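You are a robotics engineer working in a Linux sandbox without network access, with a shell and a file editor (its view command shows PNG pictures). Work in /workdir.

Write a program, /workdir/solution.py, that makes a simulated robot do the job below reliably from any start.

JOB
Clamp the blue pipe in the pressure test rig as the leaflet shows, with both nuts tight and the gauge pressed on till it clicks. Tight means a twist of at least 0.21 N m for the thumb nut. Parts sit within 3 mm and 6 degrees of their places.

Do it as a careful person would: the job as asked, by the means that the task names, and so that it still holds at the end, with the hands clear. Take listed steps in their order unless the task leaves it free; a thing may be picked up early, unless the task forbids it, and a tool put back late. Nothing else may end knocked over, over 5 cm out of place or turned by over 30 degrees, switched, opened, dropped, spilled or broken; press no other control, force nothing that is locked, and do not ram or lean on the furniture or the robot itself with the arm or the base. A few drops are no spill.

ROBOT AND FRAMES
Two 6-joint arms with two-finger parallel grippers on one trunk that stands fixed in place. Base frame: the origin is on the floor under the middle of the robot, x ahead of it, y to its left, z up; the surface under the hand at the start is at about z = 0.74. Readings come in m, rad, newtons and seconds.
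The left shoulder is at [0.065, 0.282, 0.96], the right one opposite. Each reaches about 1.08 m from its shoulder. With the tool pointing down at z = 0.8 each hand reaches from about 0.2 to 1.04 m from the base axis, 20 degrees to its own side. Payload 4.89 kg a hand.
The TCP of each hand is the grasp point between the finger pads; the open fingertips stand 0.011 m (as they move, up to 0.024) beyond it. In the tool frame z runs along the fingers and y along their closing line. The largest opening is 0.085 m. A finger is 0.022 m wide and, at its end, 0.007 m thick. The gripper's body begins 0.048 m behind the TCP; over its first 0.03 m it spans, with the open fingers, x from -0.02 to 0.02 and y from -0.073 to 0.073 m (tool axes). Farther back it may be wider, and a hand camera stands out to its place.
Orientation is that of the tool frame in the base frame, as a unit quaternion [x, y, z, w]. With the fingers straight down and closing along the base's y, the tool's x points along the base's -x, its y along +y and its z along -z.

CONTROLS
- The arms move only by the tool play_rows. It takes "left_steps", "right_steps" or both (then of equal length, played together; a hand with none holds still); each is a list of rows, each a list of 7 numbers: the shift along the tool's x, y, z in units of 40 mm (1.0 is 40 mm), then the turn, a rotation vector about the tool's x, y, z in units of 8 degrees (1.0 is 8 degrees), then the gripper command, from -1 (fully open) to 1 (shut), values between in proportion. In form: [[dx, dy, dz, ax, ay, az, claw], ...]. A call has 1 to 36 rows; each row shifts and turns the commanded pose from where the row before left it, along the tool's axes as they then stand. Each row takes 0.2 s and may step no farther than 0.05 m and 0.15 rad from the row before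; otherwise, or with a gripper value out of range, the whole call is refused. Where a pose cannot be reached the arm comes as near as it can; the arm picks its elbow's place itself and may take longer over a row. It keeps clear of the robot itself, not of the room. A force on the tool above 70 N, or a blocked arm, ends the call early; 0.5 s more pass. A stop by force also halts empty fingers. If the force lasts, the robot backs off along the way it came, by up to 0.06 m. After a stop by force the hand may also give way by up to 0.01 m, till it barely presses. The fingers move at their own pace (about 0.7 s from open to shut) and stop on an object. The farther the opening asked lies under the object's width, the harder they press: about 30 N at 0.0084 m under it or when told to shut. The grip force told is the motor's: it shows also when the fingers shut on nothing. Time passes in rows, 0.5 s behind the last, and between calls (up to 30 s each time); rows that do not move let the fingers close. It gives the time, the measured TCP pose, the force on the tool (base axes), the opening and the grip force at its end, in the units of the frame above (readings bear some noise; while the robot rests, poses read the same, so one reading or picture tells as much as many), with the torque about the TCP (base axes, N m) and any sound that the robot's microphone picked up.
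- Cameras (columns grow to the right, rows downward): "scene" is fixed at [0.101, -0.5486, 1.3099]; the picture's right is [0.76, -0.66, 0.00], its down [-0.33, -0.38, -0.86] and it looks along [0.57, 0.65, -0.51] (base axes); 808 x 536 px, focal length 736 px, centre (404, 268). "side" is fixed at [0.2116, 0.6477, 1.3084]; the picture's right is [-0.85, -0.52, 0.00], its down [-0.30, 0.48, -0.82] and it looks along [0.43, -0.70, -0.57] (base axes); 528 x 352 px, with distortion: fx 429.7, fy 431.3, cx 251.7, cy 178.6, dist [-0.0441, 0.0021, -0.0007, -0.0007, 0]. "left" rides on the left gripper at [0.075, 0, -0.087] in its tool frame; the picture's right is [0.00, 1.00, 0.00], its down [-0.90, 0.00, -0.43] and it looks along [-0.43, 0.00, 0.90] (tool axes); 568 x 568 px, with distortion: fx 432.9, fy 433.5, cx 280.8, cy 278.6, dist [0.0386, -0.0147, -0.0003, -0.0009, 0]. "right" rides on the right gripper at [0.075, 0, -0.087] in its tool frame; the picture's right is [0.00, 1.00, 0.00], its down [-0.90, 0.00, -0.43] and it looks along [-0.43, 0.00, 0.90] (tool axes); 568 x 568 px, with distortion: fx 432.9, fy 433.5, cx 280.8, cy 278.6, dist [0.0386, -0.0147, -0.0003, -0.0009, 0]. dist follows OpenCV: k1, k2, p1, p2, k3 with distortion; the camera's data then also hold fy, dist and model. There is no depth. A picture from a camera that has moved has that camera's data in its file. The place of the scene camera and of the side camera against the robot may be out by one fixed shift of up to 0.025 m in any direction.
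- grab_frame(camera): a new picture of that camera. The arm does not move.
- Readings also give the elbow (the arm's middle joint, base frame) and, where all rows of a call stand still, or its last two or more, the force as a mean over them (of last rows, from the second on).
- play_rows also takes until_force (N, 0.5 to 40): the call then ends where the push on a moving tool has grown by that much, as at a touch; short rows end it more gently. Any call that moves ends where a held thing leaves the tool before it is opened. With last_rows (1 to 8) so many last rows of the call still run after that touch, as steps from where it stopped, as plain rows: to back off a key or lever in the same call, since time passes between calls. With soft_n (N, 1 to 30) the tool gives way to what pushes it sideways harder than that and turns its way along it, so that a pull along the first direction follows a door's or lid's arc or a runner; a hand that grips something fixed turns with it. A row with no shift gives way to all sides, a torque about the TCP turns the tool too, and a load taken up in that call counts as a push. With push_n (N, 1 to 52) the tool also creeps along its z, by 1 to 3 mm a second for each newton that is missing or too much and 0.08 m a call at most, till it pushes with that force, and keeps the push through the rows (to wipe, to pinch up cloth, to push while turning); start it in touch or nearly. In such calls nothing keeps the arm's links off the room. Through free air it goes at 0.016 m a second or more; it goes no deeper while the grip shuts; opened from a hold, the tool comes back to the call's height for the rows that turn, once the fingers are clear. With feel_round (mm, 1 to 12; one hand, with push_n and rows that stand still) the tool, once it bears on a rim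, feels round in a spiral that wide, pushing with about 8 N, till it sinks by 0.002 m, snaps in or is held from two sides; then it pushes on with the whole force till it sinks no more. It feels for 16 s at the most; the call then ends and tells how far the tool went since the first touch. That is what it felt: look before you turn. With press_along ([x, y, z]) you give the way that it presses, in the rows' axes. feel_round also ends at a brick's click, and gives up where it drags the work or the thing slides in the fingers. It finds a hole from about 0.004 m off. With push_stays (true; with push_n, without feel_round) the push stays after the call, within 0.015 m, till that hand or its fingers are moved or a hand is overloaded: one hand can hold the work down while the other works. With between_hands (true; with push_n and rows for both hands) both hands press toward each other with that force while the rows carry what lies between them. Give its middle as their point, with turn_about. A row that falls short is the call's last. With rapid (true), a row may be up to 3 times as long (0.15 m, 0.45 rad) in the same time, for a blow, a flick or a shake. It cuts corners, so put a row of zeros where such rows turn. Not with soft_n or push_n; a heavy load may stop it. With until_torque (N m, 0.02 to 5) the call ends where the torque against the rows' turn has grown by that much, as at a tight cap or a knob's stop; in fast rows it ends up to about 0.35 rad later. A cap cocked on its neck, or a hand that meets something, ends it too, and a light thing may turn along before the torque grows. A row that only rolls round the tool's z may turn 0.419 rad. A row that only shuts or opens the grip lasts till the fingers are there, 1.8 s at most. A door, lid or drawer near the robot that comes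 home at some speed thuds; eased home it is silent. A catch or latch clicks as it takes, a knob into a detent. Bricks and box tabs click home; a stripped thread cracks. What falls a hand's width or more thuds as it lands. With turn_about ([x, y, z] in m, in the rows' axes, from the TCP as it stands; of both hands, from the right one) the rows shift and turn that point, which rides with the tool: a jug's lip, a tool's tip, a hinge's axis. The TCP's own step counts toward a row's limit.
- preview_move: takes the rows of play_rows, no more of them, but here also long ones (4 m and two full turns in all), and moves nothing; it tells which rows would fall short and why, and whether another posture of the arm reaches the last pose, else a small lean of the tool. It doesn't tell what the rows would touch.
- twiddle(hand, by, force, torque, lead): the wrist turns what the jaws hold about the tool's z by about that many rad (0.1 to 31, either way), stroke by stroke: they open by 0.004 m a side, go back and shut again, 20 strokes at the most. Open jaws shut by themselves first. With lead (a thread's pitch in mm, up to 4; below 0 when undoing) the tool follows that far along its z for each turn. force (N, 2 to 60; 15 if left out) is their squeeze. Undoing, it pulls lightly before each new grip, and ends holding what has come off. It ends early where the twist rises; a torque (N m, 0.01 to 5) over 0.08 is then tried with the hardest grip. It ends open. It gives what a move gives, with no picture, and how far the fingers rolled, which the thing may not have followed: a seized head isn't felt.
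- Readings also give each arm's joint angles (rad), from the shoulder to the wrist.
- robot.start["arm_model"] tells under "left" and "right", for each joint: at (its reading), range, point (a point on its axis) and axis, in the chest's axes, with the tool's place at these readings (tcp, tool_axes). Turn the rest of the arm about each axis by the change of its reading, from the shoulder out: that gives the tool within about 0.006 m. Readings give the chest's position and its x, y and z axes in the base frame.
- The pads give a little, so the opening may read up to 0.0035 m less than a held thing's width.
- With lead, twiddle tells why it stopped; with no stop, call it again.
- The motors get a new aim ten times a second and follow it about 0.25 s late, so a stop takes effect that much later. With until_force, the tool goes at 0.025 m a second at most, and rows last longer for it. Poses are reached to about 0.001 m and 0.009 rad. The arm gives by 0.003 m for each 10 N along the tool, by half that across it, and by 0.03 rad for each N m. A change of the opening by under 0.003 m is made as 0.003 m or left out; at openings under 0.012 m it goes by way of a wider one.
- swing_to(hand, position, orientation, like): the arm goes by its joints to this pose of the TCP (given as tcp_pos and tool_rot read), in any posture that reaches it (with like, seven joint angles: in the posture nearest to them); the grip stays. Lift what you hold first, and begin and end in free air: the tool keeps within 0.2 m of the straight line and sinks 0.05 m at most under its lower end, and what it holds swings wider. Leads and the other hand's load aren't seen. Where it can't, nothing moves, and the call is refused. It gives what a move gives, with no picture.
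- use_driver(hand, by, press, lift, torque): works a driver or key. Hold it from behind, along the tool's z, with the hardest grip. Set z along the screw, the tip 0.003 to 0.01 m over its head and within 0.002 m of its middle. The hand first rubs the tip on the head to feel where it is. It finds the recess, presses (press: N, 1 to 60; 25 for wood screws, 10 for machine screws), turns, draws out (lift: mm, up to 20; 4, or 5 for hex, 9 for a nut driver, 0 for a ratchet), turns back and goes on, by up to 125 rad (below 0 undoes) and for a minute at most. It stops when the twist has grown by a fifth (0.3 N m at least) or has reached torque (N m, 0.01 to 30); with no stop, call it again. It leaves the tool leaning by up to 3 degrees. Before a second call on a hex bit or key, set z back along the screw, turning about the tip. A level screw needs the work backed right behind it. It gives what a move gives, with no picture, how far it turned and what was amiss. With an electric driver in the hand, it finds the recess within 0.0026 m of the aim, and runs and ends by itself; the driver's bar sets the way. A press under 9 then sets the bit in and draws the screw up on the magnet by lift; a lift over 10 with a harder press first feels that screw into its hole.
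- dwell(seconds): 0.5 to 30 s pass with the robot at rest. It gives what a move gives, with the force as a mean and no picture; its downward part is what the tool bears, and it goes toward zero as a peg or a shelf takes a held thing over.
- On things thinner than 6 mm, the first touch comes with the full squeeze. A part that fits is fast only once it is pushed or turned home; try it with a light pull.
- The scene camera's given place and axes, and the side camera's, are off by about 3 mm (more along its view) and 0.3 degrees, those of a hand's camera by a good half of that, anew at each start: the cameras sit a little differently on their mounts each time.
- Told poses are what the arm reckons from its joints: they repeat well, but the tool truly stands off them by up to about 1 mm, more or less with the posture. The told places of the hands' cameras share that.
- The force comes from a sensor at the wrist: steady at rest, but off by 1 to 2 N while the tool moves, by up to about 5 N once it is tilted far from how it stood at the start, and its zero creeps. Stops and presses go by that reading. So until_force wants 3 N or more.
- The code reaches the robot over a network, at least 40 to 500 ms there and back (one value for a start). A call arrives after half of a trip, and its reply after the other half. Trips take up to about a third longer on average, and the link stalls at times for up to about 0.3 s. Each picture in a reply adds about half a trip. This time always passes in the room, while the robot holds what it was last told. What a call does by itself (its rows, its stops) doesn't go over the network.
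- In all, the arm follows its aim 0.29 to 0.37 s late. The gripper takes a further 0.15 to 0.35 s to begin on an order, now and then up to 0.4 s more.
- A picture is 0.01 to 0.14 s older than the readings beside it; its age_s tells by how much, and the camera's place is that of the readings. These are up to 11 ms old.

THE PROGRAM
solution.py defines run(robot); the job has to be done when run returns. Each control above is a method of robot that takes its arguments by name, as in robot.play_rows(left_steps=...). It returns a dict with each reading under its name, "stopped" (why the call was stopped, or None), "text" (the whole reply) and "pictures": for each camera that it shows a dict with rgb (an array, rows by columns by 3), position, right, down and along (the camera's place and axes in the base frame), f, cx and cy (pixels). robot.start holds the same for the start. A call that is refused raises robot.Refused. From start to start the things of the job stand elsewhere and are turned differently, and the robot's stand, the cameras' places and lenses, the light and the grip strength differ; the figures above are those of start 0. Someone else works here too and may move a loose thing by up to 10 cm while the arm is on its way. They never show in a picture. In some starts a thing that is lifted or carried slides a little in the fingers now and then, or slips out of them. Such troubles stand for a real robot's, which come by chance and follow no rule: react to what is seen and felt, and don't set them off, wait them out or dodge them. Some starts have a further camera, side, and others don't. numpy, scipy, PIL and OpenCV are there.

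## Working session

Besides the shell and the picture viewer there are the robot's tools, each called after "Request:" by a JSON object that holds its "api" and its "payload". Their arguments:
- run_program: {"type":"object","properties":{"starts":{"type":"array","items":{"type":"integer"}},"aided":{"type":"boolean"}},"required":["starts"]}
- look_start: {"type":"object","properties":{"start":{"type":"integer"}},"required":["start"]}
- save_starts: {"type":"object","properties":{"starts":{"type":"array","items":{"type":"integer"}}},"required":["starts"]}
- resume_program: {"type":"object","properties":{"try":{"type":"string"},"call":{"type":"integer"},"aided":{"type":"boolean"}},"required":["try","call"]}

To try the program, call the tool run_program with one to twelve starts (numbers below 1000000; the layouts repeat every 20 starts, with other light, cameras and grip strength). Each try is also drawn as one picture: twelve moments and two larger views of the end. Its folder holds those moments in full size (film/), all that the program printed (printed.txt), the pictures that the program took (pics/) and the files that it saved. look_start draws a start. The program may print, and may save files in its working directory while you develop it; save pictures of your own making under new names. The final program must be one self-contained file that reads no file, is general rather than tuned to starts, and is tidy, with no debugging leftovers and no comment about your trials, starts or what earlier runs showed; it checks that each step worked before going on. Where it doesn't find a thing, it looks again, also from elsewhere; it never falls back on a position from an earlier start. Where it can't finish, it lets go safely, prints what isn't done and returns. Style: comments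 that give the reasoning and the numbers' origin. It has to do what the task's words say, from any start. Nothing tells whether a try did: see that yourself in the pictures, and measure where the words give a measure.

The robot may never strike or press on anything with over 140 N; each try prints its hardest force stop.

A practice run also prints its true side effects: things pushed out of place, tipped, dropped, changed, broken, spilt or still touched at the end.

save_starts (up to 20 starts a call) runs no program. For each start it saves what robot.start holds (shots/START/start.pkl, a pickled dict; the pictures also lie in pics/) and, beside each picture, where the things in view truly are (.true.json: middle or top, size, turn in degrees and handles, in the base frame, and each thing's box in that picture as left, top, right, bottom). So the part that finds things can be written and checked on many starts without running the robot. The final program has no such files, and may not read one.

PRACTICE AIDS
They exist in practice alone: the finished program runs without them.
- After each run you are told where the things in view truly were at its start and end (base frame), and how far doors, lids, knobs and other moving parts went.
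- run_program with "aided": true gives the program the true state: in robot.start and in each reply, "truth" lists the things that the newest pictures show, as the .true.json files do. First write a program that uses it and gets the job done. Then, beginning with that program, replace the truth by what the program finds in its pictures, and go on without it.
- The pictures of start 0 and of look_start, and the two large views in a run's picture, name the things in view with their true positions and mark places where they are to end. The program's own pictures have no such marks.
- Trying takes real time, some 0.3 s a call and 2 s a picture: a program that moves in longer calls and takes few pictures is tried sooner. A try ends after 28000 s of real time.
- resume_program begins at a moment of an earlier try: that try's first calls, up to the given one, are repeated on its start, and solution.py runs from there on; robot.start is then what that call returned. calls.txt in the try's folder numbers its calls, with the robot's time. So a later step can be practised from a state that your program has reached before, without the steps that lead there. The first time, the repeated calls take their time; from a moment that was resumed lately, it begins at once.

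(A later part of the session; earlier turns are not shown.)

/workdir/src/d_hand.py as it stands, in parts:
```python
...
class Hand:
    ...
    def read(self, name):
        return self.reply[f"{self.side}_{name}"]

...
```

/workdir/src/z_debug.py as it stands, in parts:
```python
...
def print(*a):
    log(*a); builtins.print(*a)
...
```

```bash
cd /workdir; cat src/f_bench.py
```

```text
RIG_TOP = TABLE + 0.18
# Big, boldly coloured things are looked for first, so that their patches can't pass for smaller ones.
NAMES = ["base", "leaflet", "bar", "pipe", "gauge", "holder", "ring", "plug", "nut 1", "nut 2"]
# From 0.36 m up a picture covers about 0.35 by 0.55 m; these places cover all that the hands reach.
LOOKOUTS = [(x, y) for x in (0.32, 0.55, 0.76) for y in (-0.56, -0.2, 0.2, 0.56)]
# Qualities of a match: a wrong shape stays under the first, and under the last there is nothing of the kind.
SURE, LIKELY, FAINT = 0.4, 0.35, 0.25


def kind_of(name):
    return name.split()[0]


class Bench:
    """What stands on the table, as the hand cameras have seen it, and how the hands get about over it."""

    def __init__(self, robot):
        self.hands = [Hand(robot, "left"), Hand(robot, "right")]
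        self.active = None
        self.things = {}  # on their own, in the base frame
        self.fitted = {}  # in the rig, in its frame

    def others(self, name=None):
        known = dict(self.things)
        if "base" in known:
            known.update({key: part.at(known["base"].frame @ part.frame) for key, part in self.fitted.items()})
        return [thing for key, thing in known.items() if key != name]

    def points(self, name=None):
        return np.vstack([np.zeros((0, 3))] + [thing.skin for thing in self.others(name)])

    def travel(self, hand, goal):
        """Up, across and down, with the hand and its load 20 mm over the rig and over all else near the way."""
        ends = (hand.aim, goal)
        hang = max(end[2, 3] - min(hand.lowest(end, 0), hand.held(end).skin[:, 2].min() if hand.load else np.inf) for end in ends)
        points = self.points()
        near = cKDTree(np.linspace(hand.aim[:2, 3], goal[:2, 3], 20)).query(points[:, :2])[0] < 0.1
        height = points[near, 2].max(initial=RIG_TOP) + 0.02 + hang
        for stop in [at_height(end, max(height, end[2, 3])) for end in ends] + [goal]:
            stop = hand.within_reach(stop)
            if not np.allclose(stop, hand.aim, atol=0.003):
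                hand.go(stop)

    def park(self, hand):
        self.travel(hand, pose((0.45, hand.sign * 0.52, 1.08)))

    def use(self, hand):
        """Give the table to one hand. At its first use it trues up its camera on the rig."""
        if hand is not self.active:
            self.park(self.hands[hand is self.hands[0]])
            self.active = hand
        if not hand.calibrated and "base" in self.things and self.reach(hand, self.things["base"].middle) > 0:
            # Seen from three sides, the rig stays in one place only if the camera's tilt is right.
            base = self.things["base"]
            views = [self.look_down(hand, base.middle, z, roll) for roll, z in [(-1.9, 1.0), (0, 0.97), (1.9, 1.0)]]
            self.things["base"] = fit(base, views, self.others("base"), spans=(8, 4, 3, 3), mounting=freedom((0.05,) * 3, (0.2,) * 3))
            hand.calibrated = True

    @staticmethod
    def reach(hand, at):
        """Reach to spare over a place at carrying height, on the hand's own side of the table."""
        return min(hand.spare_reach(pose((*at[:2], 1.04))) - 0.015, hand.sign * at[1] + 0.3)

    def hand_for(self, at):
        """The hand at work, unless it would have to stretch for this place and the other would not."""
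        hand = max(self.hands, key=lambda hand: min(self.reach(hand, at), 0.08) + 0.03 * (hand is self.active))
        self.use(hand)
        return hand

    def look_down(self, hand, at, z=0.98, roll=0.0):
        self.travel(hand, hand.facing((*at[:2], z), roll))
        if hand.opening < WIDEST:
            hand.grip(WIDEST)
        return hand.look()

    def survey(self):
        """Look over the table with both hands and find everything on it."""
        views = []
        for hand in self.hands:
            self.use(hand)
            views += [self.look_down(hand, (x, hand.sign * 0.22), z) for x, z in [(0.38, 1.1), (0.56, 1.1), (0.72, 1.06)]]
            # The finger pads show where the camera sits on the hand; only the links over them are left out.
            view = hand.look()
            view.fingers = [Solid(ANY, 24, 60, (20, 30), (0, y)) for y in (-60, 60)]
            fit(Thing("pads", view.frame), [view], [], FIXED, (24, 12, 6, 3, 3), freedom((2, 2, 2)))
        for name in NAMES:
            thing, score = find(kind_of(name), views, self.others())
            if score > SURE:
                self.things[name] = thing
        for name in NAMES:
            # The leaflet and the gauge's holder matter only as things to keep clear of.
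            if name not in self.things and not self.locate(name) and name not in ("leaflet", "holder"):
                raise GiveUp(f"the {name} is nowhere to be seen")

    def confirm(self, name, view):
        """Whether a picture shows the thing about where it is thought to be. Its pose is then brought up to date."""
        thing, others = self.things[name], self.others(name)
        level = abs(thing.frame[2, 2]) > 0.9999
        thing = fit(thing, [view], others, ON_TABLE if level else freedom((5, 5, 1), (3, 3, 3)), (12, 6, 3, 3))
        score = quality(thing, view, others)
        if level and thing.kind == "nut" and score < 0.55:
            other, other_score = either_way_up(thing, [view], others)
            if other.frame[2, 2] * thing.frame[2, 2] < 0 and other_score > score + 0.2:
                thing, score = other, other_score
        if score > LIKELY:
            self.things[name] = thing
        return score > LIKELY

    def locate(self, name):
        """Find a thing: where it was last, then ever farther afield. Every lead gets a close look from two sides."""
        last = self.things.get(name)
        leads, followed, best = [last.middle] if last else [], [], (None, FAINT)
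        lookouts = sorted(LOOKOUTS, key=lambda at: np.linalg.norm(at - (last.middle[:2] if last else np.array([0.6, 0]))))
        while (leads or lookouts) and best[1] <= SURE:
            close = bool(leads)
            at = leads.pop() if close else lookouts.pop(0)
            hand, views = self.hand_for(at), []
            for roll in (0, 1.2 * hand.sign) if close else (0,):
                views.append(self.look_down(hand, at, 0.98 if close else 1.1, roll))
                if name in self.things and self.confirm(name, views[-1]):
                    return True
            self.things.pop(name, None)
            followed += [at[:2]] * close
            thing, score = find(kind_of(name), views, self.others(), fallen=kind_of(name) in PARTS)
            if score <= FAINT:
                continue
            if close and np.linalg.norm(thing.middle[:2] - at[:2]) < 0.06:
                best = max(best, (thing, score), key=lambda entry: entry[1])
            elif all(np.linalg.norm(thing.middle[:2] - other) > 0.02 for other in followed):
                leads.append(thing.middle)
        thing = best[0]
        if thing and name == "base" and last and thing.frame[:3, 0] @ last.frame[:3, 0] < 0:
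            thing = thing.at(thing.frame @ pose(yaw=np.pi))  # it looks the same both ways, but its rods keep their nuts
        if thing:
            self.things[name] = thing
        return bool(thing)
```

```bash
cd /workdir; cat src/g_job.py; cat src/z_debug.py
```

```text
# Parts that centre on the part before them, which has a millimetre of play itself, rather than on the rig.
HOSTS = {"plug": "pipe", "gauge": "plug"}
NUTS = {"nut 1": RODS[0], "nut 2": RODS[1]}
LEAD = 1.25  # mm a turn of the M8 rods
NUT_HOME = 160  # mm: the top of the bar
SNUG, TIGHT = 0.07, 0.3  # N m: well over the thread's friction, and well over the 0.21 asked for


class Job(Bench):
    def __init__(self, robot):
        super().__init__(robot)
        self.blocked = []  # poses of the hand in which a grip has failed

    def seat(self, name, foot=None):
        """A part's pose in the rig, or over it with its foot at another height (mm)."""
        x, y = self.fitted[HOSTS[name]].frame[:2, 3] if name in HOSTS else (NUTS.get(name, 0) * MM, 0)
        return self.things["base"].frame @ pose((x, y, (foot or PARTS[kind_of(name)].seated) * MM))

    def plan(self, name):
        """A hand, a grip, and whether they bring the part to the rig; if not, they stand it up or hand it over first."""
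        thing, points = self.things[name], self.points(name)
        seat = self.seat(name)[:3, 3]

        def ranked(hands, grips):
            scored = []
            for grip in grips:
                frame = grip.thing.frame @ grip.hold
                failures = sum(np.allclose(frame, other, atol=0.4) and apart(frame, other) < 0.01 for other in self.blocked)
                for hand in hands:
                    ease = 0.1 * min(self.reach(hand, seat), 0.05) + 0.003 * (hand is self.active)
                    scored.append((merit(hand, frame, grip, points) + ease - 0.02 * failures, hand, grip))
            return [entry[1:] for entry in sorted(scored, key=lambda entry: -entry[0]) if entry[0] > -np.inf]

        for hand, grip in ranked([hand for hand in self.hands if self.reach(hand, seat) > 0], upright_grips(thing)):
            return hand, grip, True
        choices = ranked(self.hands, [*upright_grips(thing), *slanted_grips(thing)])
        for lying in (False, True):
            for hand, grip in choices:
                if resting(hand, grip, lying, points) is not None:
                    return hand, grip, False
        raise GiveUp(f"the {name} lies where no hand can take it")

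    def pick(self, hand, name, grip):
        """Take a part, making sure from just over it and again with the fingers round it that it hasn't been moved."""
        def grasp(back=0.0):
            return self.things[name].frame @ grip.hold @ pose((0, 0, back))

        def check(limit):
            before = grasp()
            if not self.confirm(name, hand.look()) or np.linalg.norm((grasp() - before)[:3, 3]) > limit:
                raise Mishap(f"the {name} is not where it was")

        self.use(hand)
        self.things[name] = grip.thing
        hand.grip(grip.opening)
        # The fingertips, up to 25 mm beyond the TCP, halt another 25 mm short of the part.
        standoff = carry(np.linalg.inv(grip.hold), SKINS[grip.thing.kind])[:, 2].max() + 0.05
        self.travel(hand, grasp(standoff))
        check(0.008)
        hand.go(hand.within_reach(grasp(standoff - 0.012)))
        if not hand.move(grasp(), step=0.005, until_force=5):
            self.blocked.append(grasp())
            raise Mishap(f"the fingers met something on their way round the {name}")
        check(0.004)
        # The pads centre the part and square it; along them it stays as it was seen.
        frame = np.linalg.inv(grip.hold)
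        frame[[0, 2], 3] = (np.linalg.inv(hand.measured()) @ self.things[name].frame)[[0, 2], 3]
        if abs(hand.grip(grip.asked) - grip.width) > 0.004:
            self.blocked.append(grasp())
            hand.grip(grip.opening)
            raise Mishap(f"the fingers did not shut on the {name}")
        hand.load = self.things.pop(name).at(frame)
        hand.go(shifted(hand.aim, (0, 0, 0.02)))

    def follow_load(self, hand, view):
        """Whether the load shows in the fingers. If it has clearly slid, its new pose there is taken over."""
        held, others = hand.held(view.frame), self.others()
        found, score = in_fingers(held, view, others)
        if score > max(LIKELY, quality(held, view, others) + 0.15) and np.linalg.norm(found.skin - held.skin, axis=1).max() > 1.5 * MM:
            hand.load = found.at(np.linalg.inv(view.frame) @ found.frame)
        return score > FAINT

    def check_load(self, hand):
        view = hand.look()
        if not self.follow_load(hand, view):
            raise Mishap(f"the {hand.load.kind} has slipped")
        return view

    def release(self, hand, name, opening, frame):
        """Open the fingers, taking the part to be at this pose till a look says otherwise."""
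        self.things[name], hand.load = hand.load.at(frame), None
        hand.grip(opening)

    def set_down(self, hand, name, grip):
        """Put the load on a free spot of the table, upright if the grip allows."""
        points = self.points()
        for rest in (resting(hand, grip, lying, points) for lying in (False, True)):
            if rest is not None:
                for height in (0.04, 0.02):
                    self.travel(hand, shifted(rest @ np.linalg.inv(hand.load.frame), (0, 0, height)))
                    self.follow_load(hand, hand.look())
                hand.move(at_height(hand.aim, hand.aim[2, 3] - 0.035), step=0.003, until_force=4)
                return self.release(hand, name, grip.opening, rest)

    def unload(self, hand, name, grip):
        """Leave the hand empty, whatever has happened."""
        for tries_left in (2, 1, 0):
            if not hand.load:
                return
            if hand.grip(grip.asked) < grip.width - 0.004:
                print(f"The {name} fell out of the fingers.")
                below, seat = pose((*hand.held(hand.aim).middle[:2], TABLE)), self.seat(name)
                self.release(hand, name, grip.opening, seat if apart(below, seat) < 0.01 else below)
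            elif tries_left:
                with suppress(Mishap):
                    self.set_down(hand, name, grip)
            else:  # it can't be carried anywhere: lower it on to whatever is under it
                hand.move(at_height(hand.aim, TABLE), step=0.005, until_force=5)
                self.release(hand, name, grip.opening, hand.held(hand.aim).frame)

    def sight_rig(self, view, name):
        """Measure the rig anew from right over it, so that the arm's own small errors cancel."""
        held = [view.hand.held(view.frame)] if view.hand.load else []
        others = self.others("base") + held
        base = fit(self.things["base"], [view], others, freedom((2, 2, 0), (0, 0, 2)), (8, 4, 3))
        if quality(base, view, others) < FAINT:
            raise Mishap("the rig is not where it was")
        self.things["base"] = base
        if name in HOSTS:
            host = self.fitted[HOSTS[name]]
            host = fit(host.at(base.frame @ host.frame), [view], self.others(HOSTS[name]) + held, freedom((0.3, 0.3, 0)), (3, 3))
            self.fitted[HOSTS[name]] = host.at(np.linalg.inv(base.frame) @ host.frame)

    def lower(self, hand, goal, force):
        """Go down to a pose till the push rises, giving way to side forces. Tells how far over it the hand stays."""
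        zero = hand.force()
        for attempt in range(8):
            before = hand.measured()[2, 3]
            arrived = hand.move(at_height(hand.aim, goal[2, 3] - 0.006), step=0.002, until_force=force)
            now = hand.measured()[2, 3]
            if arrived or now - goal[2, 3] < 1.5 * MM or (attempt and before - now < 0.4 * MM):
                break
            # The arm gives 0.15 mm for each newton across the tool; a little more than that frees the part.
            side = (hand.force() - zero) * (1, 1, 0)
            hand.move(shifted(hand.aim, np.clip(0.2 * MM * side, -MM, MM)))
        return hand.measured()[2, 3] - goal[2, 3]

    def put_on(self, hand, name, grip):
        """Bring the load down on to its seat and let it go."""
        part = PARTS[kind_of(name)]

        def tool(foot, turn):
            return self.seat(name, foot) @ pose(yaw=turn) @ np.linalg.inv(hand.load.frame)

        rods = self.things["base"].skin
        rods = rods[rods[:, 2] > TABLE + 0.05]
        opening = grip.width + 0.014

        def ease(turn):
            frame = tool(part.released, turn)
            return min(hand.clearance(frame, opening, rods), 0.008) - 0.001 * abs(hand.roll(frame)) - (abs(hand.roll(frame)) > 2.8)

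        turn = max((0, np.pi) if name == "bar" else np.radians(np.arange(0, 360, 5)), key=ease)
        # A part that is caught stands a good 10 mm high; only the ring goes on by no more than 4 mm.
        slack = min(6, (part.entry - part.released) / 2) * MM
        for _ in range(3):
            # 25 mm over the rods and 30 mm on, the load hides neither the rig nor the seat from the camera.
            self.travel(hand, tool(205, turn) @ pose((0.03, 0, 0)))
            self.sight_rig(self.check_load(hand), name)
            hand.go(hand.within_reach(tool(205, turn)))
            if part.entry < 170:
                hand.go(tool(part.entry + 22, turn), step=0.005, until_force=10)
            self.check_load(hand)
            hand.settle(tool(part.entry + 5, turn))
            left = self.lower(hand, tool(part.released, turn), part.push)
            if left > slack:
                self.check_load(hand)
                hand.move(hand.aim, rest=3, push_n=10, feel_round=3)
                left = self.lower(hand, tool(part.released, turn), part.push)
            if left < slack:
                return self.release(hand, name, opening, self.seat(name) @ pose(yaw=turn))
        raise Mishap(f"the {name} doesn't go on")

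    def press_ring(self, hand):
        """Push the ring flat on the plate with the fingertips, on both diagonals; there the hand passes the rods."""
        opening = 0.044  # just wider than the spigot
        for turn in np.radians([40, -40]):
            top = self.seat("ring", 28) @ pose((0, 0, fingertip(opening)), turn)
            top = min(top, top @ pose(yaw=np.pi), key=lambda frame: abs(hand.roll(frame)))
            self.travel(hand, at_height(top, RIG_TOP + 0.05))
            hand.grip(opening)
            hand.go(shifted(top, (0, 0, 0.04)), step=0.02)
            hand.move(shifted(top, (0, 0, -0.004)), step=0.003, until_force=10)

    def in_place(self, name):
        """The job's 3 mm and 6 degrees, with one more millimetre for what a look can be off by."""
        offset = np.linalg.inv(self.seat(name)) @ self.things[name].frame
        turn = abs(wrap(yaw_of(offset), np.pi)) if name == "bar" else 0
        return np.linalg.norm(offset[:3, 3]) < 0.004 and max(tilt_of(offset), turn) < np.radians(6)

    def handle(self, name):
        """One go at a part: on to the rig if it can be, else back on the table."""
        hand, grip, direct = self.plan(name)
        try:
            self.pick(hand, name, grip)
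            if direct:
                self.put_on(hand, name, grip)
        finally:
            self.unload(hand, name, grip)
        if direct and name == "ring":
            self.press_ring(hand)

    def fit_part(self, name):
        """Bring a part into the rig. Each round begins with a look, so the last one shows that it sits."""
        for _ in range(12):
            try:
                if not self.locate(name):
                    raise GiveUp(f"the {name} is nowhere to be seen")
                if self.in_place(name):
                    self.fitted[name] = self.things.pop(name).at(np.linalg.inv(self.things["base"].frame) @ self.seat(name))
                    return
                self.handle(name)
            except Mishap as mishap:
                print(f"Trying again: {mishap}.")
                if "rig" in str(mishap) and not self.locate("base"):
                    raise GiveUp("the rig is nowhere to be seen")
        raise GiveUp(f"the {name} could not be brought into place")

    def turn_nut(self, name, most, torque):
        """Screw a nut down by up to `most` rad. Gives the angle and whether the torque was reached."""
        nut = self.fitted[name]
        hand = self.hand_for(self.seat(name)[:3, 3])
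        self.sight_rig(self.look_down(hand, self.seat(name)[:3, 3]), name)
        hand.grip(0.045)
        goal = hand.facing(self.seat(name, nut.frame[2, 3] / MM + PARTS["nut"].grip)[:3, 3])
        hand.settle(shifted(goal, (0, 0, 0.02)))
        hand.go(at_height(hand.aim, goal[2, 3]), step=0.005, until_force=5)
        turned, reached = 0, False
        while not reached and turned < most - 0.5:
            angle, reached = hand.twiddle(by=min(most - turned, 31), force=15, torque=torque, lead=LEAD)
            turned += max(angle, 0.5 * (not reached))
        nut.frame[2, 3] = max(NUT_HOME * MM, nut.frame[2, 3] - turned / (2 * np.pi) * LEAD * MM)
        return turned, reached

    def tighten_nuts(self):
        """Run both nuts down, then tighten them by turns, so that the bar stays level."""
        # The 7 mm of thread over the bar take 35 rad, and up to a turn more till the thread catches.
        self.turn_nut("nut 1", 34, SNUG)
        for name, most in [("nut 2", 55), ("nut 1", 21)]:
            if not self.turn_nut(name, most, SNUG)[1]:
                raise GiveUp(f"{name} doesn't come down on the bar")
        for _ in range(3):
            results = [self.turn_nut(name, 6, TIGHT) for name in ("nut 1", "nut 2")]
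            if all(reached and turned < 1 for turned, reached in results):
                return

    def press_gauge(self):
        """Push the gauge home by its rim with the fingertips, 2 mm (some 7 N) at a time, till it clicks."""
        opening = 0.036
        hand = self.hand_for(self.seat("gauge")[:3, 3])
        top = hand.facing(self.seat("gauge", 212)[:3, 3] + (0, 0, fingertip(opening)))
        self.travel(hand, shifted(top, (0, 0, 0.025)))
        hand.grip(opening)
        hand.heard, zero = "", hand.force()[2]
        hand.move(shifted(top, (0, 0, -0.006)), step=0.002, until_force=5)
        for _ in range(10):
            if "snap" in hand.heard or hand.read("force")[2] - zero > 38:
                break
            hand.move(shifted(hand.aim, (0, 0, -0.002)), rest=2)
        hand.go(shifted(top, (0, 0, 0.03)))
        if "snap" not in hand.heard:
            raise GiveUp("the gauge did not click")

    def steps(self):
        """The leaflet's steps, in its order."""
        yield "find the parts", self.survey
        for name in ["ring", "pipe", "plug", "bar", "nut 1", "nut 2"]:
            yield f"fit the {name}", lambda name=name: self.fit_part(name)
        yield "tighten the nuts", self.tighten_nuts
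        yield "fit the gauge", lambda: self.fit_part("gauge")
        yield "press the gauge on", self.press_gauge


def run(robot):
    job = Job(robot)
    steps = list(job.steps())
    try:
        while steps:
            steps[0][1]()
            steps.pop(0)
        print("The pipe is clamped, both nuts are tight and the gauge has clicked on.")
    except (GiveUp, Mishap) as trouble:
        print(f"Stopped: {trouble}. Not done: {', '.join(title for title, _ in steps)}.")
    for hand in job.hands:
        try:
            job.park(hand)
        except Mishap as mishap:
            print(f"Not parked: {mishap}.")


# ---- development only ----
import pickle, sys, time, builtins, traceback
_LOGF, _N, JOB = [], [0], [None]
def log(*a):
    if not _LOGF: _LOGF.append(open('log.txt', 'w'))
    builtins.print(*a, file=_LOGF[0], flush=True)
def print(*a):
    log(*a); builtins.print(*a)
def _stack(skip=2, n=3):
    f = sys._getframe(skip); names = []
    while f and len(names) < n:
        if not f.f_code.co_name.startswith(('_', '<')): names.append(f.f_code.co_name)
        f = f.f_back
    return '<'.join(names)
def _fmt(F): return f'{F[:3, 3].round(4)} yaw {np.degrees(yaw_of(F)):.0f} tilt {np.degrees(tilt_of(F)):.1f}'
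def _patch(cls, name):
    def deco(fn):
        old = getattr(cls, name)
        setattr(cls, name, lambda self, *a, **k: fn(old, self, *a, **k))
    return deco
@_patch(Hand, '_call')
def _call(old, hd, control, **k):
    old(hd, control, **k); hand = hd; r = hand.reply; h = hand.side
    extra = [l[:110] for l in r['text'].split('\n') if not l.startswith(('t:', 'left_', 'right_', 'chest', 'left joints', 'right joints'))]
    _N.append(0)
    log(f"      #{len(_N) - 1} {r['t']:6.1f} {h[0]} {_stack()} {_fmt(hand.measured())} F {r[h+'_force']} Tz {r[h+'_wrist_torque'][2]} w {r[h+'_grip_width']} {r[h+'_finger_force']}", *extra)
@_patch(Hand, 'look')
def _look(old, hand):
    r = hand.robot.grab_frame(camera=hand.side); job = JOB[0]; n = _N[0]; _N[0] += 1; _N.append(0)
    tag = _stack(2, 2).replace('<', '-')
    d = dict(n=n, tag=tag, side=hand.side, pic=r['pictures'][hand.side], truth=r.get('truth'), frame=hand.measured(), opening=hand.read('grip_width'),
             things={k: (t.kind, t.frame.copy()) for k, t in job.things.items()}, fitted={k: (t.kind, t.frame.copy()) for k, t in job.fitted.items()},
             load=hand.load and (hand.load.kind, hand.load.frame.copy()), mount=hand.mount.copy())
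    pickle.dump(d, open(f's{n:03d}_{tag}.pkl', 'wb'))
    log(f'   picture {n} {tag}')
    return View(d['pic'], hand, d['frame'], d['opening'])
@_patch(Job, '__init__')
def _init(old, job, robot):
    old(job, robot); JOB[0] = job
_Q = [0]
_quality = quality
def quality(*a):
    _Q[0] = _quality(*a); return _Q[0]
_find = find
def find(kind, views, others, fallen=False):
    t0 = time.process_time(); t, q = _find(kind, views, others, fallen)
    log(f'  FIND {kind} q {q:.2f}', t and _fmt(t.frame), f'{time.process_time() - t0:.0f}s'); return t, q
_in_fingers = in_fingers
def in_fingers(thing, view, others):
    t, q = _in_fingers(thing, view, others); D = np.linalg.inv(view.frame)
    log(f'  HELD {thing.kind} q {q:.2f} was {_quality(thing, view, others):.2f}', (((D @ t.frame) - (D @ thing.frame))[:3, 3] / MM).round(1), f'{np.degrees(pitch_of(D @ t.frame) - pitch_of(D @ thing.frame)):.1f}'); return t, q
@_patch(Job, 'follow_load')
def _follow(old, job, hand, view):
    before = hand.load; r = old(job, hand, view)
    if hand.load is not before: print('  SLID', before.kind, ((hand.load.frame - before.frame)[:3, 3] / MM).round(1), round(np.degrees(pitch_of(hand.load.frame) - pitch_of(before.frame)), 1))
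    return r
@_patch(Bench, 'confirm')
def _confirm(old, job, name, view):
    before = job.things[name]; r = old(job, name, view)
    log(f'  CONFIRM {name} {r} q {_Q[0]:.2f}', _fmt(job.things[name].frame), ((job.things[name].frame - before.frame)[:3, 3] / MM).round(1)); return r
@_patch(Job, 'sight_rig')
def _sight(old, job, view, name):
    before = job.seat(name); old(job, view, name)
    log(f'  SIGHT {name} q {_Q[0]:.2f}', ((job.seat(name) - before)[:3, 3] / MM).round(1), _fmt(job.seat(name)))
@_patch(Job, 'plan')
def _plan(old, job, name):
    hand, grip, direct = old(job, name); F = grip.thing.frame @ grip.hold
    (log if direct else print)(f'PLAN {name} {hand.side} direct {direct} thing tilt {np.degrees(tilt_of(grip.thing.frame)):.0f} hand {_fmt(F)} pitch {np.degrees(pitch_of(F)):.0f} opening {grip.opening:.3f} room {hand.clearance(F, grip.opening, job.points(name)):.3f} bonus {grip.bonus:.3f}')
    return hand, grip, direct
@_patch(Job, 'lower')
def _lower(old, job, hand, goal, force):
    r = old(job, hand, goal, force); (print if r > .002 else log)(f'  LOWER {hand.load.kind} left {r / MM:.1f}'); return r
@_patch(Job, 'turn_nut')
def _turn(old, job, name, most, torque):
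    r = old(job, name, most, torque); log(f'  TURN {name} {torque} {r[0]:.1f} {r[1]}'); _T.append(f"{name[-1]}:{r[0]:.1f}{'!' if r[1] else ''}"); return r
_T = []
_run = run
def run(robot):
    try: _run(robot)
    except Exception: print(traceback.format_exc()[-700:])
    print('turns', *_T, f'cpu {time.process_time():.0f}')
```

```bash
cd /workdir; ls runs | tail -8; cat runs/017_start0/printed.txt | head -40; cat dev/v1.py; cat dev/v0.py | head -60; cat dev/sub.py
```

```text
016_start14
016_start15
016_start16
016_start17
016_start18
016_start19
017_start0
017_start2
  SLID ring [ 0.  -0.1  1.5] -1.4
The nut 2 fell out of the fingers.
Trying again: the right arm was stopped on its way.
PLAN nut 2 right direct False thing tilt 180 hand [ 0.403  -0.0199  0.7658] yaw -8 tilt 48.0 pitch 48 opening 0.048 room 0.038 bonus -0.007
The nut 2 fell out of the fingers.
Trying again: the right arm was stopped on its way.
  LOWER nut left 13.0
The gauge fell out of the fingers.
Trying again: the right arm was stopped on its way.
PLAN gauge right direct False thing tilt 89 hand [ 0.7805 -0.3092  0.771 ] yaw 98 tilt 36.0 pitch -36 opening 0.070 room 0.055 bonus 0.012
Trying again: the gauge is not where it was.
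PLAN gauge right direct False thing tilt 88 hand [ 0.7804 -0.3092  0.7719] yaw 98 tilt 36.0 pitch -36 opening 0.070 room 0.055 bonus 0.012
Trying again: the gauge is not where it was.
PLAN gauge right direct False thing tilt 88 hand [ 0.7799 -0.3096  0.7723] yaw 98 tilt 36.0 pitch -36 opening 0.070 room 0.055 bonus 0.012
  LOWER gauge left 3.0
Stopped: the right arm was stopped on its way. Not done: press the gauge on.
turns 1:34.0 2:18.3! 1:10.0! 1:1.4! 2:6.0 1:0.5! 2:6.0 1:0.5! 2:6.0 cpu 33
exec(open('/workdir/dev/v0.py').read())
def snap(run, n): return load(glob.glob(f'/workdir/runs/{run}/s{n:03d}_*.pkl')[0])
def sview(d):
    h = H(); h.mount = d['mount']; return View(d['pic'], h, d['frame'], d['opening'])
def known(d):
    T = {k: Thing(*v) for k, v in d['things'].items()}
    if 'base' in T: T.update({k: Thing(v[0], T['base'].frame @ v[1]) for k, v in d['fitted'].items()})
    if d['load']: T['load'] = Thing(d['load'][0], d['frame'] @ d['load'][1])
    return T
def tile(run, n, name, crop=400, scale=2):
    d = snap(run, n); T = known(d); v = sview(d)
    if name not in T: return label(cv2.resize(d['pic']['rgb'], (crop, crop)), f'{n} {d["tag"]}')
    return label(draw(v, [T[name]], [t for k, t in T.items() if k != name], crop=crop, scale=scale), f'{n} {name} {d["tag"]}')
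import sys, pickle, glob, time, numpy as np, cv2
np.set_printoptions(precision=2, suppress=True, linewidth=200)
for f in ['a_geometry', 'b_shapes', 'c_vision']:
    exec(compile(open(f'/workdir/src/{f}.py').read(), f, 'exec'))
NAMES = {'pipe test base': 'base', 'seal ring': 'ring', 'water pipe': 'pipe', 'end plug': 'plug', 'clamp bar': 'bar', 'thumb nut': 'nut',
         'pressure gauge': 'gauge', 'gauge holder': 'holder', 'leaflet': 'leaflet', 'pellet jar': 'jar', 'retain box': 'box'}
def load(f): return pickle.load(open(f, 'rb'))
def truths(d):
    return [(NAMES[t['name']], pose(t['centre'][:2] + [t['foot_top_z'][0]], np.radians(t['yaw'])), t) for t in d['truth'] if t['name'] in NAMES]
NOMINAL = np.eye(4); NOMINAL[:3, :3] = np.c_[(0, 1, 0), (.9026, 0, .4305), (.4305, 0, -.9026)]; NOMINAL[:3, 3] = (-.075, 0, .087)
NOMINAL[:3, :3] = Rotation.from_matrix(NOMINAL[:3, :3]).as_matrix()
class H:
    def __init__(s): s.mount = NOMINAL.copy()
def told(p):
    C = np.eye(4); C[:3, :3] = Rotation.from_matrix(np.c_[p['right'], p['down'], p['along']]).as_matrix(); C[:3, 3] = p['position']; return C
def view(d, hand, use_told=False):
    frame = told(d['pic']) @ np.linalg.inv(NOMINAL) if use_told else d['frame']
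    return View(d['pic'], hand, frame, d['last'][d['side'] + '_grip_width'])
def files(s, pat='*', run='015'): return sorted(glob.glob(f'/workdir/runs/{run}_start{s}/s[0-9]*_{pat}.pkl'))
def draw(v, things, others=(), span=3, scale=2, crop=None, gamma=.7):
    im = (255 * np.clip(v.rgb / 1.5, 0, 1) ** gamma).astype('uint8')
    im = cv2.resize(im, None, fx=scale, fy=scale, interpolation=cv2.INTER_CUBIC); P = []
    for t in things:
        local, n, found, sure = v.edges(t, [o for o in list(others) + list(things) if o is not t], span)
        px = v.project(carry(t.frame, local))[0]; P.append(px)
        for a, b, s in zip(px, found, sure):
            ok = s > .3 and np.linalg.norm(a - b) < 1.5
            cv2.circle(im, tuple(np.round(((a + .5) * scale - .5) * 16).astype(int)), 16, (0, 255, 0) if ok else (255, 0, 255), -1, cv2.LINE_AA, 4)
    if crop:
        c = v.project(carry(things[0].frame, np.array([0, 0, things[0].solids[-1].high / 2])))[0] * scale
        im = cv2.getRectSubPix(im, (crop, crop), tuple(map(float, c)))
    return im
def sheet(ims, cols, out='/workdir/tmp/a.png'):
    ims = list(ims)
    while len(ims) % cols: ims.append(ims[0] * 0)
    cv2.imwrite(out, np.vstack([np.hstack(ims[i:i + cols]) for i in range(0, len(ims), cols)])[:, :, ::-1])
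def label(im, text): cv2.putText(im, text, (2, 12), 0, 0.42, (255, 255, 0)); return im
def calibrated(s, run='015'):
    """Hands with mounts fitted on the pads and the rig; the rig's pose by hand."""
    hands, bases = {}, {}
    rigs = [load(f) for f in files(s, 'rig', run)]
    for side in ('left', 'right'):
        h = hands[side] = H()
        for d in [d for d in map(load, files(s, 'survey', run)[:6]) if d['side'] == side][:1]:
            v = view(d, h); v.fingers = [Solid(ANY, 24, 60, (20, 30), (0, sg * 60)) for sg in (-1, 1)]
            fit(Thing('pads', v.frame), [v], [], FIXED, (24, 12, 6, 3, 3), freedom((2, 2, 2)))
        ds = [d for d in rigs if d['side'] == side][:3]
        if ds:
            things = [Thing(k_, F) for k_, F, t in truths(ds[0]) if k_ in SHAPES]
            base = [t for t in things if t.kind == 'base'][0]; others = [t for t in things if t is not base]
            h.before = h.mount.copy(); h.views = [view(d, h) for d in ds]; h.others = others; h.true = base
            bases[side] = fit(base, h.views, others, spans=(8, 4, 3, 3), mounting=freedom((.05, .05, .05), (.2, .2, .2)))
    return hands, bases
def sub(p,a,b):
    p='/workdir/'+p; s=open(p).read(); assert s.count(a)==1,(p,a,s.count(a)); open(p,'w').write(s.replace(a,b))
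```

```bash
cd /workdir; grep -n "#19[5-9] \|#20[0-9] \|#21[0-9] \|PLAN nut" runs/017_start0/log.txt | cut -c1-260
```

```text
201:PLAN nut 1 right direct True thing tilt 0 hand [ 0.6387 -0.1097  0.7685] yaw 11 tilt 0.0 pitch -0 opening 0.055 room 0.081 bonus 0.016
236:PLAN nut 2 right direct True thing tilt 0 hand [ 0.4179 -0.0927  0.7685] yaw 28 tilt 0.0 pitch -0 opening 0.055 room 0.131 bonus 0.016
258:      #195  303.2 r move<go<travel [ 0.4178 -0.0925  0.9802] yaw 27 tilt 0.1 F [-0.6, 0.0, 1.3] Tz -0.04 w 0.0852 0.0
261:      #197  306.2 r move<go<travel [ 0.4179 -0.0924  0.98  ] yaw -42 tilt 0.1 F [0.0, -0.1, 0.9] Tz -0.02 w 0.0852 0.0
265:      #199  310.4 r move<go<travel [ 0.3892 -0.0172  0.9803] yaw 36 tilt 0.1 F [-0.2, -0.4, 0.7] Tz -0.03 w 0.0852 0.2
267:      #201  313.3 r move<go<travel [ 0.3893 -0.0172  0.9803] yaw -33 tilt 0.0 F [-0.3, -0.5, 1.2] Tz -0.03 w 0.0852 0.0
270:PLAN nut 2 right direct False thing tilt 180 hand [ 0.403  -0.0199  0.7658] yaw -8 tilt 48.0 pitch 48 opening 0.048 room 0.038 bonus -0.007
271:      #203  317.3 r grip<pick<handle [ 0.3893 -0.0172  0.9803] yaw -33 tilt 0.0 F [-0.1, -0.4, 1.1] Tz -0.03 w 0.0472 0.0
272:      #204  320.6 r move<go<travel [ 0.4321 -0.0241  0.9649] yaw -8 tilt 47.9 F [-0.6, -2.6, 1.1] Tz -0.3 w 0.0472 0.0
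273:      #205  322.4 r move<go<travel [ 0.4328 -0.024   0.7925] yaw -8 tilt 48.0 F [-0.5, -1.9, 1.5] Tz -0.21 w 0.0472 0.2
276:      #207  323.6 r move<go<pick [ 0.4233 -0.022   0.7851] yaw -7 tilt 47.9 F [-0.4, -1.9, 1.5] Tz -0.21 w 0.0472 0.1
277:      #208  325.7 r move<pick<handle [ 0.4027 -0.0192  0.766 ] yaw -7 tilt 47.9 F [-0.6, -2.0, 1.4] Tz -0.23 w 0.0472 0.1
280:      #210  328.4 r grip<pick<handle [ 0.4027 -0.0194  0.766 ] yaw -7 tilt 47.9 F [-0.5, -2.1, 1.3] Tz -0.23 w 0.0276 29.2
281:      #211  329.7 r move<go<pick [ 0.4031 -0.019   0.7861] yaw -7 tilt 47.9 F [-0.7, -1.8, 0.9] Tz -0.22 w 0.0 19.1 stopped in row 1 (right hand): the held thing left the tool; the commanded pose is now the measured one
282:      #212  330.7 r grip<unload<handle [ 0.4031 -0.019   0.7861] yaw -7 tilt 47.9 F [-0.6, -1.6, 0.8] Tz -0.2 w 0.0 19.2
284:      #213  332.3 r grip<release<unload [ 0.4031 -0.019   0.7861] yaw -7 tilt 47.9 F [-0.7, -1.8, 0.8] Tz -0.22 w 0.0476 0.0
286:      #214  334.2 r move<go<travel [ 0.403  -0.0188  0.9661] yaw -7 tilt 47.6 F [-0.9, -2.3, 0.7] Tz -0.28 w 0.0476 0.1
287:      #215  337.0 r move<go<travel [0.544  0.0979 0.9806] yaw 36 tilt 0.1 F [-0.7, -0.3, 1.4] Tz -0.03 w 0.0476 0.1
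288:      #216  338.6 r grip<look_down<locate [0.544  0.0978 0.9805] yaw 36 tilt 0.2 F [-0.5, -0.2, 1.2] Tz -0.03 w 0.0852 0.1
291:      #218  340.7 r move<go<travel [ 0.3905 -0.0171  0.9801] yaw 36 tilt 0.3 F [0.3, 0.2, 1.3] Tz -0.02 w 0.0852 0.0
294:PLAN nut 2 right direct True thing tilt 0 hand [ 0.3875 -0.02    0.7685] yaw 42 tilt 0.0 pitch -0 opening 0.055 room 0.098 bonus 0.016
```

```bash
cd /workdir; cat runs/01[5-7]_start*/log.txt 2>/dev/null | grep -o "heard.*" | cut -c1-70 | sed 's/[0-9.]*//g' | sort | uniq -c | sort -rn | head; tail -42 runs/017_start0/log.txt | cut -c1-250; grep -n "press_gauge" runs/017_start2/log.txt | cut -c1-220
```

```text
     43 heard: thud
      9 heard: snap
      8 heard: snap']
      1 heard: thud, thud, thud
      1 heard: thud, thud
      1 heard: thud stopped in row  (left hand): the held thing left the tool
   picture 90 check_load-put_on
  HELD gauge q 0.58 was 0.47 [-0.3  0.  -0.8] 0.7
  SIGHT gauge q 0.87 [-0.3 -0.2  0. ] [0.5447 0.0972 0.902 ] yaw 160 tilt 0.0
      #420 1069.5 r move<go<put_on [0.5437 0.0968 0.9944] yaw 35 tilt 0.1 F [0.4, 0.3, 0.5] Tz -0.05 w 0.0496 29.8
   picture 91 check_load-put_on
  HELD gauge q 0.50 was 0.43 [-0.4  0.  -0.9] 0.9
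      #422 1071.5 r move<go<settle [0.5437 0.0968 0.9743] yaw 35 tilt 0.2 F [0.0, 0.0, 0.1] Tz -0.03 w 0.0496 29.5
      #423 1072.5 r move<go<settle [0.5445 0.0977 0.972 ] yaw 35 tilt 0.2 F [0.3, 0.3, 0.6] Tz -0.04 w 0.0496 29.1
      #424 1073.5 r move<go<settle [0.5443 0.0978 0.9706] yaw 35 tilt 0.2 F [0.8, 0.0, 1.0] Tz -0.03 w 0.0496 29.7
      #425 1075.0 r force<lower<put_on [0.5442 0.0978 0.9706] yaw 35 tilt 0.2 F [0.9, -0.1, 1.0] Tz -0.03 w 0.0496 29.1
      #426 1078.1 r move<lower<put_on [0.5445 0.0977 0.954 ] yaw 35 tilt 0.2 F [0.7, 0.3, 2.8] Tz -0.05 w 0.0496 29.5 stopped in row 13 (right hand): the force on the tool changed by as much as was asked; the commanded pose now 
      #427 1079.6 r force<lower<put_on [0.5445 0.0977 0.954 ] yaw 35 tilt 0.2 F [0.6, 0.4, 2.2] Tz -0.06 w 0.0496 30.0
      #428 1080.6 r move<lower<put_on [0.5445 0.0977 0.954 ] yaw 35 tilt 0.2 F [0.6, 0.2, 2.0] Tz -0.05 w 0.0496 30.0
      #429 1082.1 r move<lower<put_on [0.5446 0.0977 0.954 ] yaw 35 tilt 0.2 F [0.8, 0.6, 2.5] Tz -0.06 w 0.0496 30.3 stopped in row 4 (right hand): the force on the tool changed by as much as was asked; the commanded pose now l
  LOWER gauge left 3.0
      #430 1083.7 r grip<release<put_on [0.5445 0.0977 0.954 ] yaw 35 tilt 0.2 F [0.4, 0.2, 1.7] Tz -0.05 w 0.0636 0.1
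      #431 1084.9 r move<go<travel [0.5443 0.0976 0.9961] yaw 35 tilt 0.2 F [0.1, -0.1, 1.3] Tz -0.07 w 0.0636 0.0
      #432 1086.0 r move<go<travel [0.5443 0.0977 0.996 ] yaw 36 tilt 0.2 F [0.2, -0.2, 1.5] Tz -0.05 w 0.0636 0.1
      #433 1087.0 r move<go<travel [0.5444 0.0977 0.9799] yaw 36 tilt 0.2 F [0.3, -0.2, 1.5] Tz -0.04 w 0.0636 0.1
      #434 1088.6 r grip<look_down<locate [0.5444 0.0977 0.9797] yaw 36 tilt 0.2 F [0.1, -0.1, 1.5] Tz -0.04 w 0.0852 0.1
   picture 92 look_down-locate
  CONFIRM gauge True q 0.36 [0.5483 0.096  0.902 ] yaw 34 tilt 0.0 [ 3.6 -1.2  0. ]
      #436 1089.9 r move<go<travel [0.5445 0.0976 0.9963] yaw 36 tilt 0.2 F [0.4, 0.1, 1.0] Tz -0.06 w 0.0852 0.1
      #437 1091.0 r move<go<travel [0.5443 0.098  1.0003] yaw 36 tilt 0.2 F [0.3, -0.1, 1.2] Tz -0.05 w 0.0852 0.0
      #438 1092.6 r grip<press_gauge<run [0.5443 0.098  1.0004] yaw 36 tilt 0.2 F [0.6, 0.1, 0.9] Tz -0.05 w 0.0364 0.1
      #439 1094.0 r force<press_gauge<run [0.5443 0.098  1.0004] yaw 36 tilt 0.2 F [0.4, -0.2, 1.0] Tz -0.06 w 0.0364 0.0
      #440 1098.0 r move<press_gauge<run [0.5431 0.0986 0.9753] yaw 36 tilt 0.3 F [-2.0, 3.8, 2.9] Tz -0.03 w 0.0328 4.3 stopped in row 16 (right hand): the force on the tool changed by as much as was asked; the commanded pose now 
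      #441 1099.8 r move<press_gauge<run [0.544  0.0983 0.9749] yaw 36 tilt 0.3 F [-0.4, 1.6, 3.1] Tz -0.05 w 0.0352 2.0 stopped in row 3 (right hand): the held thing left the tool; the commanded pose is now the measured one
      #442 1101.3 r move<press_gauge<run [0.5444 0.0981 0.9747] yaw 36 tilt 0.2 F [-0.8, 2.3, 5.0] Tz -0.05 w 0.0352 2.6
      #443 1102.7 r move<press_gauge<run [0.5442 0.0985 0.9743] yaw 36 tilt 0.5 F [-2.4, -0.8, 13.2] Tz -0.04 w 0.0352 2.3
      #444 1104.1 r move<press_gauge<run [0.5444 0.0986 0.9741] yaw 36 tilt 0.6 F [-1.8, 0.0, 15.2] Tz -0.08 w 0.0352 3.1
      #445 1105.5 r move<press_gauge<run [0.5443 0.0979 0.9738] yaw 36 tilt 0.8 F [0.2, 2.3, 15.1] Tz -0.07 w 0.036 4.7
      #446 1106.9 r move<press_gauge<run [0.5447 0.0981 0.9737] yaw 36 tilt 0.9 F [-1.5, 1.3, 18.5] Tz -0.1 w 0.036 5.3
      #447 1108.4 r move<press_gauge<run [0.5447 0.0977 0.9734] yaw 36 tilt 1.1 F [-2.5, -0.6, 28.1] Tz 0.01 w 0.0368 7.4
      #448 1109.8 r move<press_gauge<run [0.5451 0.098  0.9732] yaw 36 tilt 1.3 F [0.1, 0.1, 24.9] Tz -0.06 w 0.0368 7.2
      #449 1112.1 r move<press_gauge<run [0.5468 0.0955 0.9678] yaw 36 tilt 1.5 F [5.0, -5.5, 19.5] Tz 0.02 w 0.0508 8.8
      #450 1114.2 r move<press_gauge<run [0.545  0.0983 0.9732] yaw 36 tilt 1.6 F [0.0, 1.6, 29.0] Tz -0.05 w 0.0352 26.4
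      #451 1115.4 r move<go<press_gauge [0.545  0.0969 0.9816] yaw 36 tilt 0.3 F [-0.2, -0.1, 1.4] Tz -0.05 w 0.0332 0.0 stopped in row 2 (right hand): the held thing left the tool; the commanded pose is now the measured one
Stopped: the right arm was stopped on its way. Not done: press the gauge on.
      #452 1116.4 r move<go<travel [0.5445 0.0965 0.9965] yaw 36 tilt 0.3 F [-0.2, 0.1, 1.1] Tz -0.06 w 0.036 0.1
      #453 1120.6 r move<go<travel [ 0.4481 -0.5197  1.0795] yaw 0 tilt 0.2 F [-0.2, 0.4, 1.5] Tz -0.04 w 0.036 0.0
turns 1:34.0 2:18.3! 1:10.0! 1:1.4! 2:6.0 1:0.5! 2:6.0 1:0.5! 2:6.0 cpu 33
395:      #303  804.2 r grip<press_gauge<run [ 0.355  -0.0509  1.0002] yaw 35 tilt 0.1 F [-0.4, -0.1, -1.3] Tz -0.02 w 0.0364 0.1
396:      #304  805.6 r force<press_gauge<run [ 0.355  -0.0509  1.0002] yaw 35 tilt 0.1 F [-0.3, -0.4, -1.5] Tz -0.02 w 0.0364 0.1
397:      #305  809.5 r move<press_gauge<run [ 0.3555 -0.0509  0.9741] yaw 35 tilt 0.1 F [0.3, -0.5, -0.3] Tz 0.01 w 0.0364 0.3 stopped in row 16 (right hand): the force on the tool changed by as much as was asked; the c
398:      #306  810.9 r move<press_gauge<run [ 0.3555 -0.0508  0.974 ] yaw 35 tilt 0.1 F [-0.7, -0.8, 4.1] Tz 0.01 w 0.0364 0.1
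399:      #307  812.3 r move<press_gauge<run [ 0.3557 -0.0506  0.9739] yaw 35 tilt 0.1 F [-1.0, -1.4, 8.8] Tz 0.02 w 0.0368 0.3
400:      #308  813.7 r move<press_gauge<run [ 0.3558 -0.0504  0.9737] yaw 35 tilt 0.1 F [-2.1, -1.9, 13.7] Tz 0.02 w 0.0372 0.8
401:      #309  815.8 r move<press_gauge<run [ 0.3548 -0.0506  0.9735] yaw 35 tilt 0.1 F [-4.0, -2.5, 17.3] Tz 0.0 w 0.0324 3.5 heard: snap
402:      #310  817.5 r move<go<press_gauge [ 0.3553 -0.0514  1.0052] yaw 35 tilt 0.1 F [-0.3, 0.1, -1.1] Tz -0.02 w 0.0364 0.0
```

```bash
cd /workdir; cat dev/mock2.py | head -120; python3 - <<'E'
exec(open('/workdir/dev/v1.py').read())
for n in (206,209):
    import glob
print(sorted(x.split('/')[-1] for x in glob.glob('/workdir/runs/017_start0/s*.pkl'))[45:75])
E
```

```text
"""Kinematic stand-in with crude pictures: python3 dev/mock2.py START [kind:tilt ...]"""
import sys, pickle, json, glob, os, numpy as np, cv2
D = '/workdir/tmp/mock' + os.environ.get('M', ''); os.makedirs(D, exist_ok=True); os.chdir(D)
exec(compile(open('/workdir/solution.py').read(), 'solution.py', 'exec'))
TN = {'pipe test base': 'base', 'seal ring': 'ring', 'water pipe': 'pipe', 'end plug': 'plug', 'clamp bar': 'bar', 'thumb nut': 'nut',
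      'pressure gauge': 'gauge', 'gauge holder': 'holder', 'leaflet': 'leaflet'}
PAINT = np.array([(150,150,150),(140,25,22),(45,72,125),(150,115,42),(35,35,35),(225,225,225),(185,185,185),(175,175,175)])
def true_things(n):
    d = {}
    for f in glob.glob(f'/workdir/shots/{n}/pics/*.true.json'):
        for t in json.load(open(f))['things']:
            if t['name'] in TN: d[(t['name'], tuple(t['centre']))] = t
    out = []
    for t in d.values():
        k = TN[t['name']]; F = pose(t['centre'][:2] + [TABLE], np.radians(t['yaw']))
        if k == 'leaflet':
            F = pose(t['centre'], wrap(np.radians(t['yaw']) + np.pi / 4, np.pi / 2) - np.pi / 4 if 0 else wrap(np.radians(t['yaw']), np.pi / 2), -np.pi / 3) @ pose((-.104, -.134, 0))
        out.append(Thing(k, F))
    return out
class Mock:
    class Refused(Exception): pass
    def __init__(s, n, fallen):
        s.start = pickle.load(open(f'/workdir/shots/{n}/start.pkl', 'rb')); s.things = true_things(n); s.t = 0; s.turned = {}; s.snapped = False
        s.F = {h: Hand(s, h).aim for h in ('left', 'right')}; s.mount = Hand(s, 'left').mount
        s.w = dict(left=.085, right=.085); s.held = dict(left=None, right=None); s.base = [t for t in s.things if t.kind == 'base'][0]; s.fall = fallen; s.n = 0
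    def reply(s, stopped=None, text='', **more):
        r = dict(stopped=stopped, text=text + (stopped or ''), t=s.t, **more)
        for h, F in s.F.items():
            r.update({h + '_tcp_pos': F[:3, 3].round(4).tolist(), h + '_tool_rot': Rotation.from_matrix(F[:3, :3] @ UPRIGHT).as_quat().tolist(), h + '_force': [0, 0, 0], h + '_mean force': [0, 0, 0], h + '_wrist_torque': [0, 0, 0], h + '_grip_width': s.w[h], h + '_finger_force': 0})
        return r
    def floor(s, t):
        p = carry(np.linalg.inv(s.base.frame), t.frame[:3, 3]); off = np.hypot(abs(p[0]) - .047 * (t.kind == 'nut'), p[1])
        return TABLE + (PARTS[t.kind].released * MM if off < .0015 else PARTS[t.kind].entry * MM if off < .01 else 0)
    def play_rows(s, left_steps=None, right_steps=None, **kw):
        h, rows = ('left', left_steps) if left_steps else ('right', right_steps); assert 1 <= len(rows) <= 36; s.t += 1 + .2 * len(rows); text = ''
        for r in rows:
            assert np.linalg.norm(r[:3]) * .04 <= .05 and np.radians(np.linalg.norm(r[3:6]) * 8) <= .15, r
            D = pose(UPRIGHT @ r[:3] * .04); D[:3, :3] = Rotation.from_rotvec(UPRIGHT @ np.radians(r[3:6]) * 8).as_matrix(); F = s.F[h] @ D
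            w = (1 - r[6]) / 2 * .085
            if s.held[h]:
                t, rel = s.held[h]; u = t.at(F @ rel)
                if u.skin[:, 2].min() < s.floor(u) - .001 and F[2, 3] < s.F[h][2, 3]: return s.reply("touch; on the row's line")
                t.frame = u.frame
                if t.kind in s.fall and F[2, 3] > .9:
                    t.frame = pose((*F[:2, 3] + (-.03, .03), 0), 1 + s.n, np.radians(s.fall.pop(t.kind))); t.frame[2, 3] += TABLE - t.skin[:, 2].min(); s.held[h] = None; s.F[h] = F
                    return s.reply('the held thing left the tool')
                if w > s.w[h] + .002:
                    t.frame[2, 3] -= t.skin[:, 2].min() - s.floor(t) + .024 * (t.kind == 'ring' and s.floor(t) > .75); s.held[h] = None; s.w[h] = w
            else:
                if w < s.w[h] - .002:
                    for t in s.things:
                        p = carry(np.linalg.inv(F), t.skin); p = p[(abs(p[:, 0]) < .011) & (abs(p[:, 1]) < s.w[h] / 2) & (p[:, 2] > -fingertip(w)) & (p[:, 2] < .015)]
                        if len(p) and np.ptp(p[:, 1]) > w and t.kind in PARTS: s.held[h] = (t, np.linalg.inv(F) @ t.frame); w = w or np.ptp(p[:, 1])
                s.w[h] = w
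                if abs(w - .036) < .001 and apart(F, s.base.frame) < .003 and F[2, 3] - fingertip(w) < TABLE + .208: text = 'heard: snap'
            s.F[h] = F
        return s.reply(text=text)
    def twiddle(s, hand, by, **kw):
        t = min([t for t in s.things if t.kind == 'nut'], key=lambda t: apart(t.frame, s.F[hand])); a = s.turned.get(id(t), 0); d = min(by, 17, 39 - a); s.turned[id(t)] = a + d
        t.frame[2, 3] = TABLE + .167 - .007 * (a + d) / 39; s.w[hand] = .042
        return s.reply('the twist rose' if a + d >= 39 else None, **{'fingers rolled': d})
    def dwell(s, seconds): return s.reply()
    def grab_frame(s, camera):
        C = s.F[camera] @ s.mount; px = np.mgrid[:568, :568].reshape(2, -1).T[:, ::-1]; rays = np.c_[(px - 283.) / 433, np.ones(len(px))] @ C[:3, :3].T
        half = s.w[camera] / 2 / MM; tip = -fingertip(s.w[camera]) / MM
        depth, col = cast([Solid(DARK, tip, tip + 37.3, (11, 3.5), (-.75, sg * (half + 3.6))) for sg in (-1, 1)], s.F[camera][None], C[:3, 3], rays); depth, col = depth[0], col[0]
        for t in s.things:
            mid = t.skin.mean(0); rad = np.linalg.norm(t.skin - mid, axis=1).max() + .003; v = mid - C[:3, 3]
            m = np.linalg.norm(np.cross(rays, v), axis=1) < rad * np.linalg.norm(rays, axis=1)
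            if m.any():
                d, c = cast(t.solids, t.frame[None], C[:3, 3], rays[m]); i = np.flatnonzero(m)[d[0] < depth[m]]; col[i] = c[0][d[0] < depth[m]]; depth[m] = np.minimum(depth[m], d[0])
        rgb = cv2.GaussianBlur(PAINT[col].reshape(568, 568, 3).astype(np.uint8), (0, 0), .7); s.n += 1
        return dict(pictures={camera: dict(rgb=rgb, f=433, fy=433, cx=283., cy=283., dist=[0] * 5)}, truth=[])
if __name__ == '__main__':
    m = Mock(int(sys.argv[1]), {a.split(':')[0]: float(a.split(':')[1]) for a in sys.argv[2:]}); run(m)
    print('start', sys.argv[1:], 't', round(m.t), [round(t.frame[2, 3] / MM - 740) for t in m.things if t.kind in PARTS])
['s045_check-pick.pkl', 's046_check-pick.pkl', 's047_look_down-locate.pkl', 's048_look_down-locate.pkl', 's049_look_down-locate.pkl', 's050_look_down-locate.pkl', 's051_look_down-locate.pkl', 's052_check-pick.pkl', 's053_check-pick.pkl', 's054_look_down-locate.pkl', 's055_look_down-locate.pkl', 's056_check-pick.pkl', 's057_check-pick.pkl', 's058_check_load-put_on.pkl', 's059_check_load-put_on.pkl', 's060_check_load-put_on.pkl', 's061_look_down-locate.pkl', 's062_look_down-turn_nut.pkl', 's063_look_down-turn_nut.pkl', 's064_look_down-turn_nut.pkl', 's065_look_down-turn_nut.pkl', 's066_look_down-turn_nut.pkl', 's067_look_down-turn_nut.pkl', 's068_look_down-turn_nut.pkl', 's069_look_down-turn_nut.pkl', 's070_look_down-turn_nut.pkl', 's071_look_down-locate.pkl', 's072_check-pick.pkl', 's073_check-pick.pkl', 's074_look_down-locate.pkl']
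```

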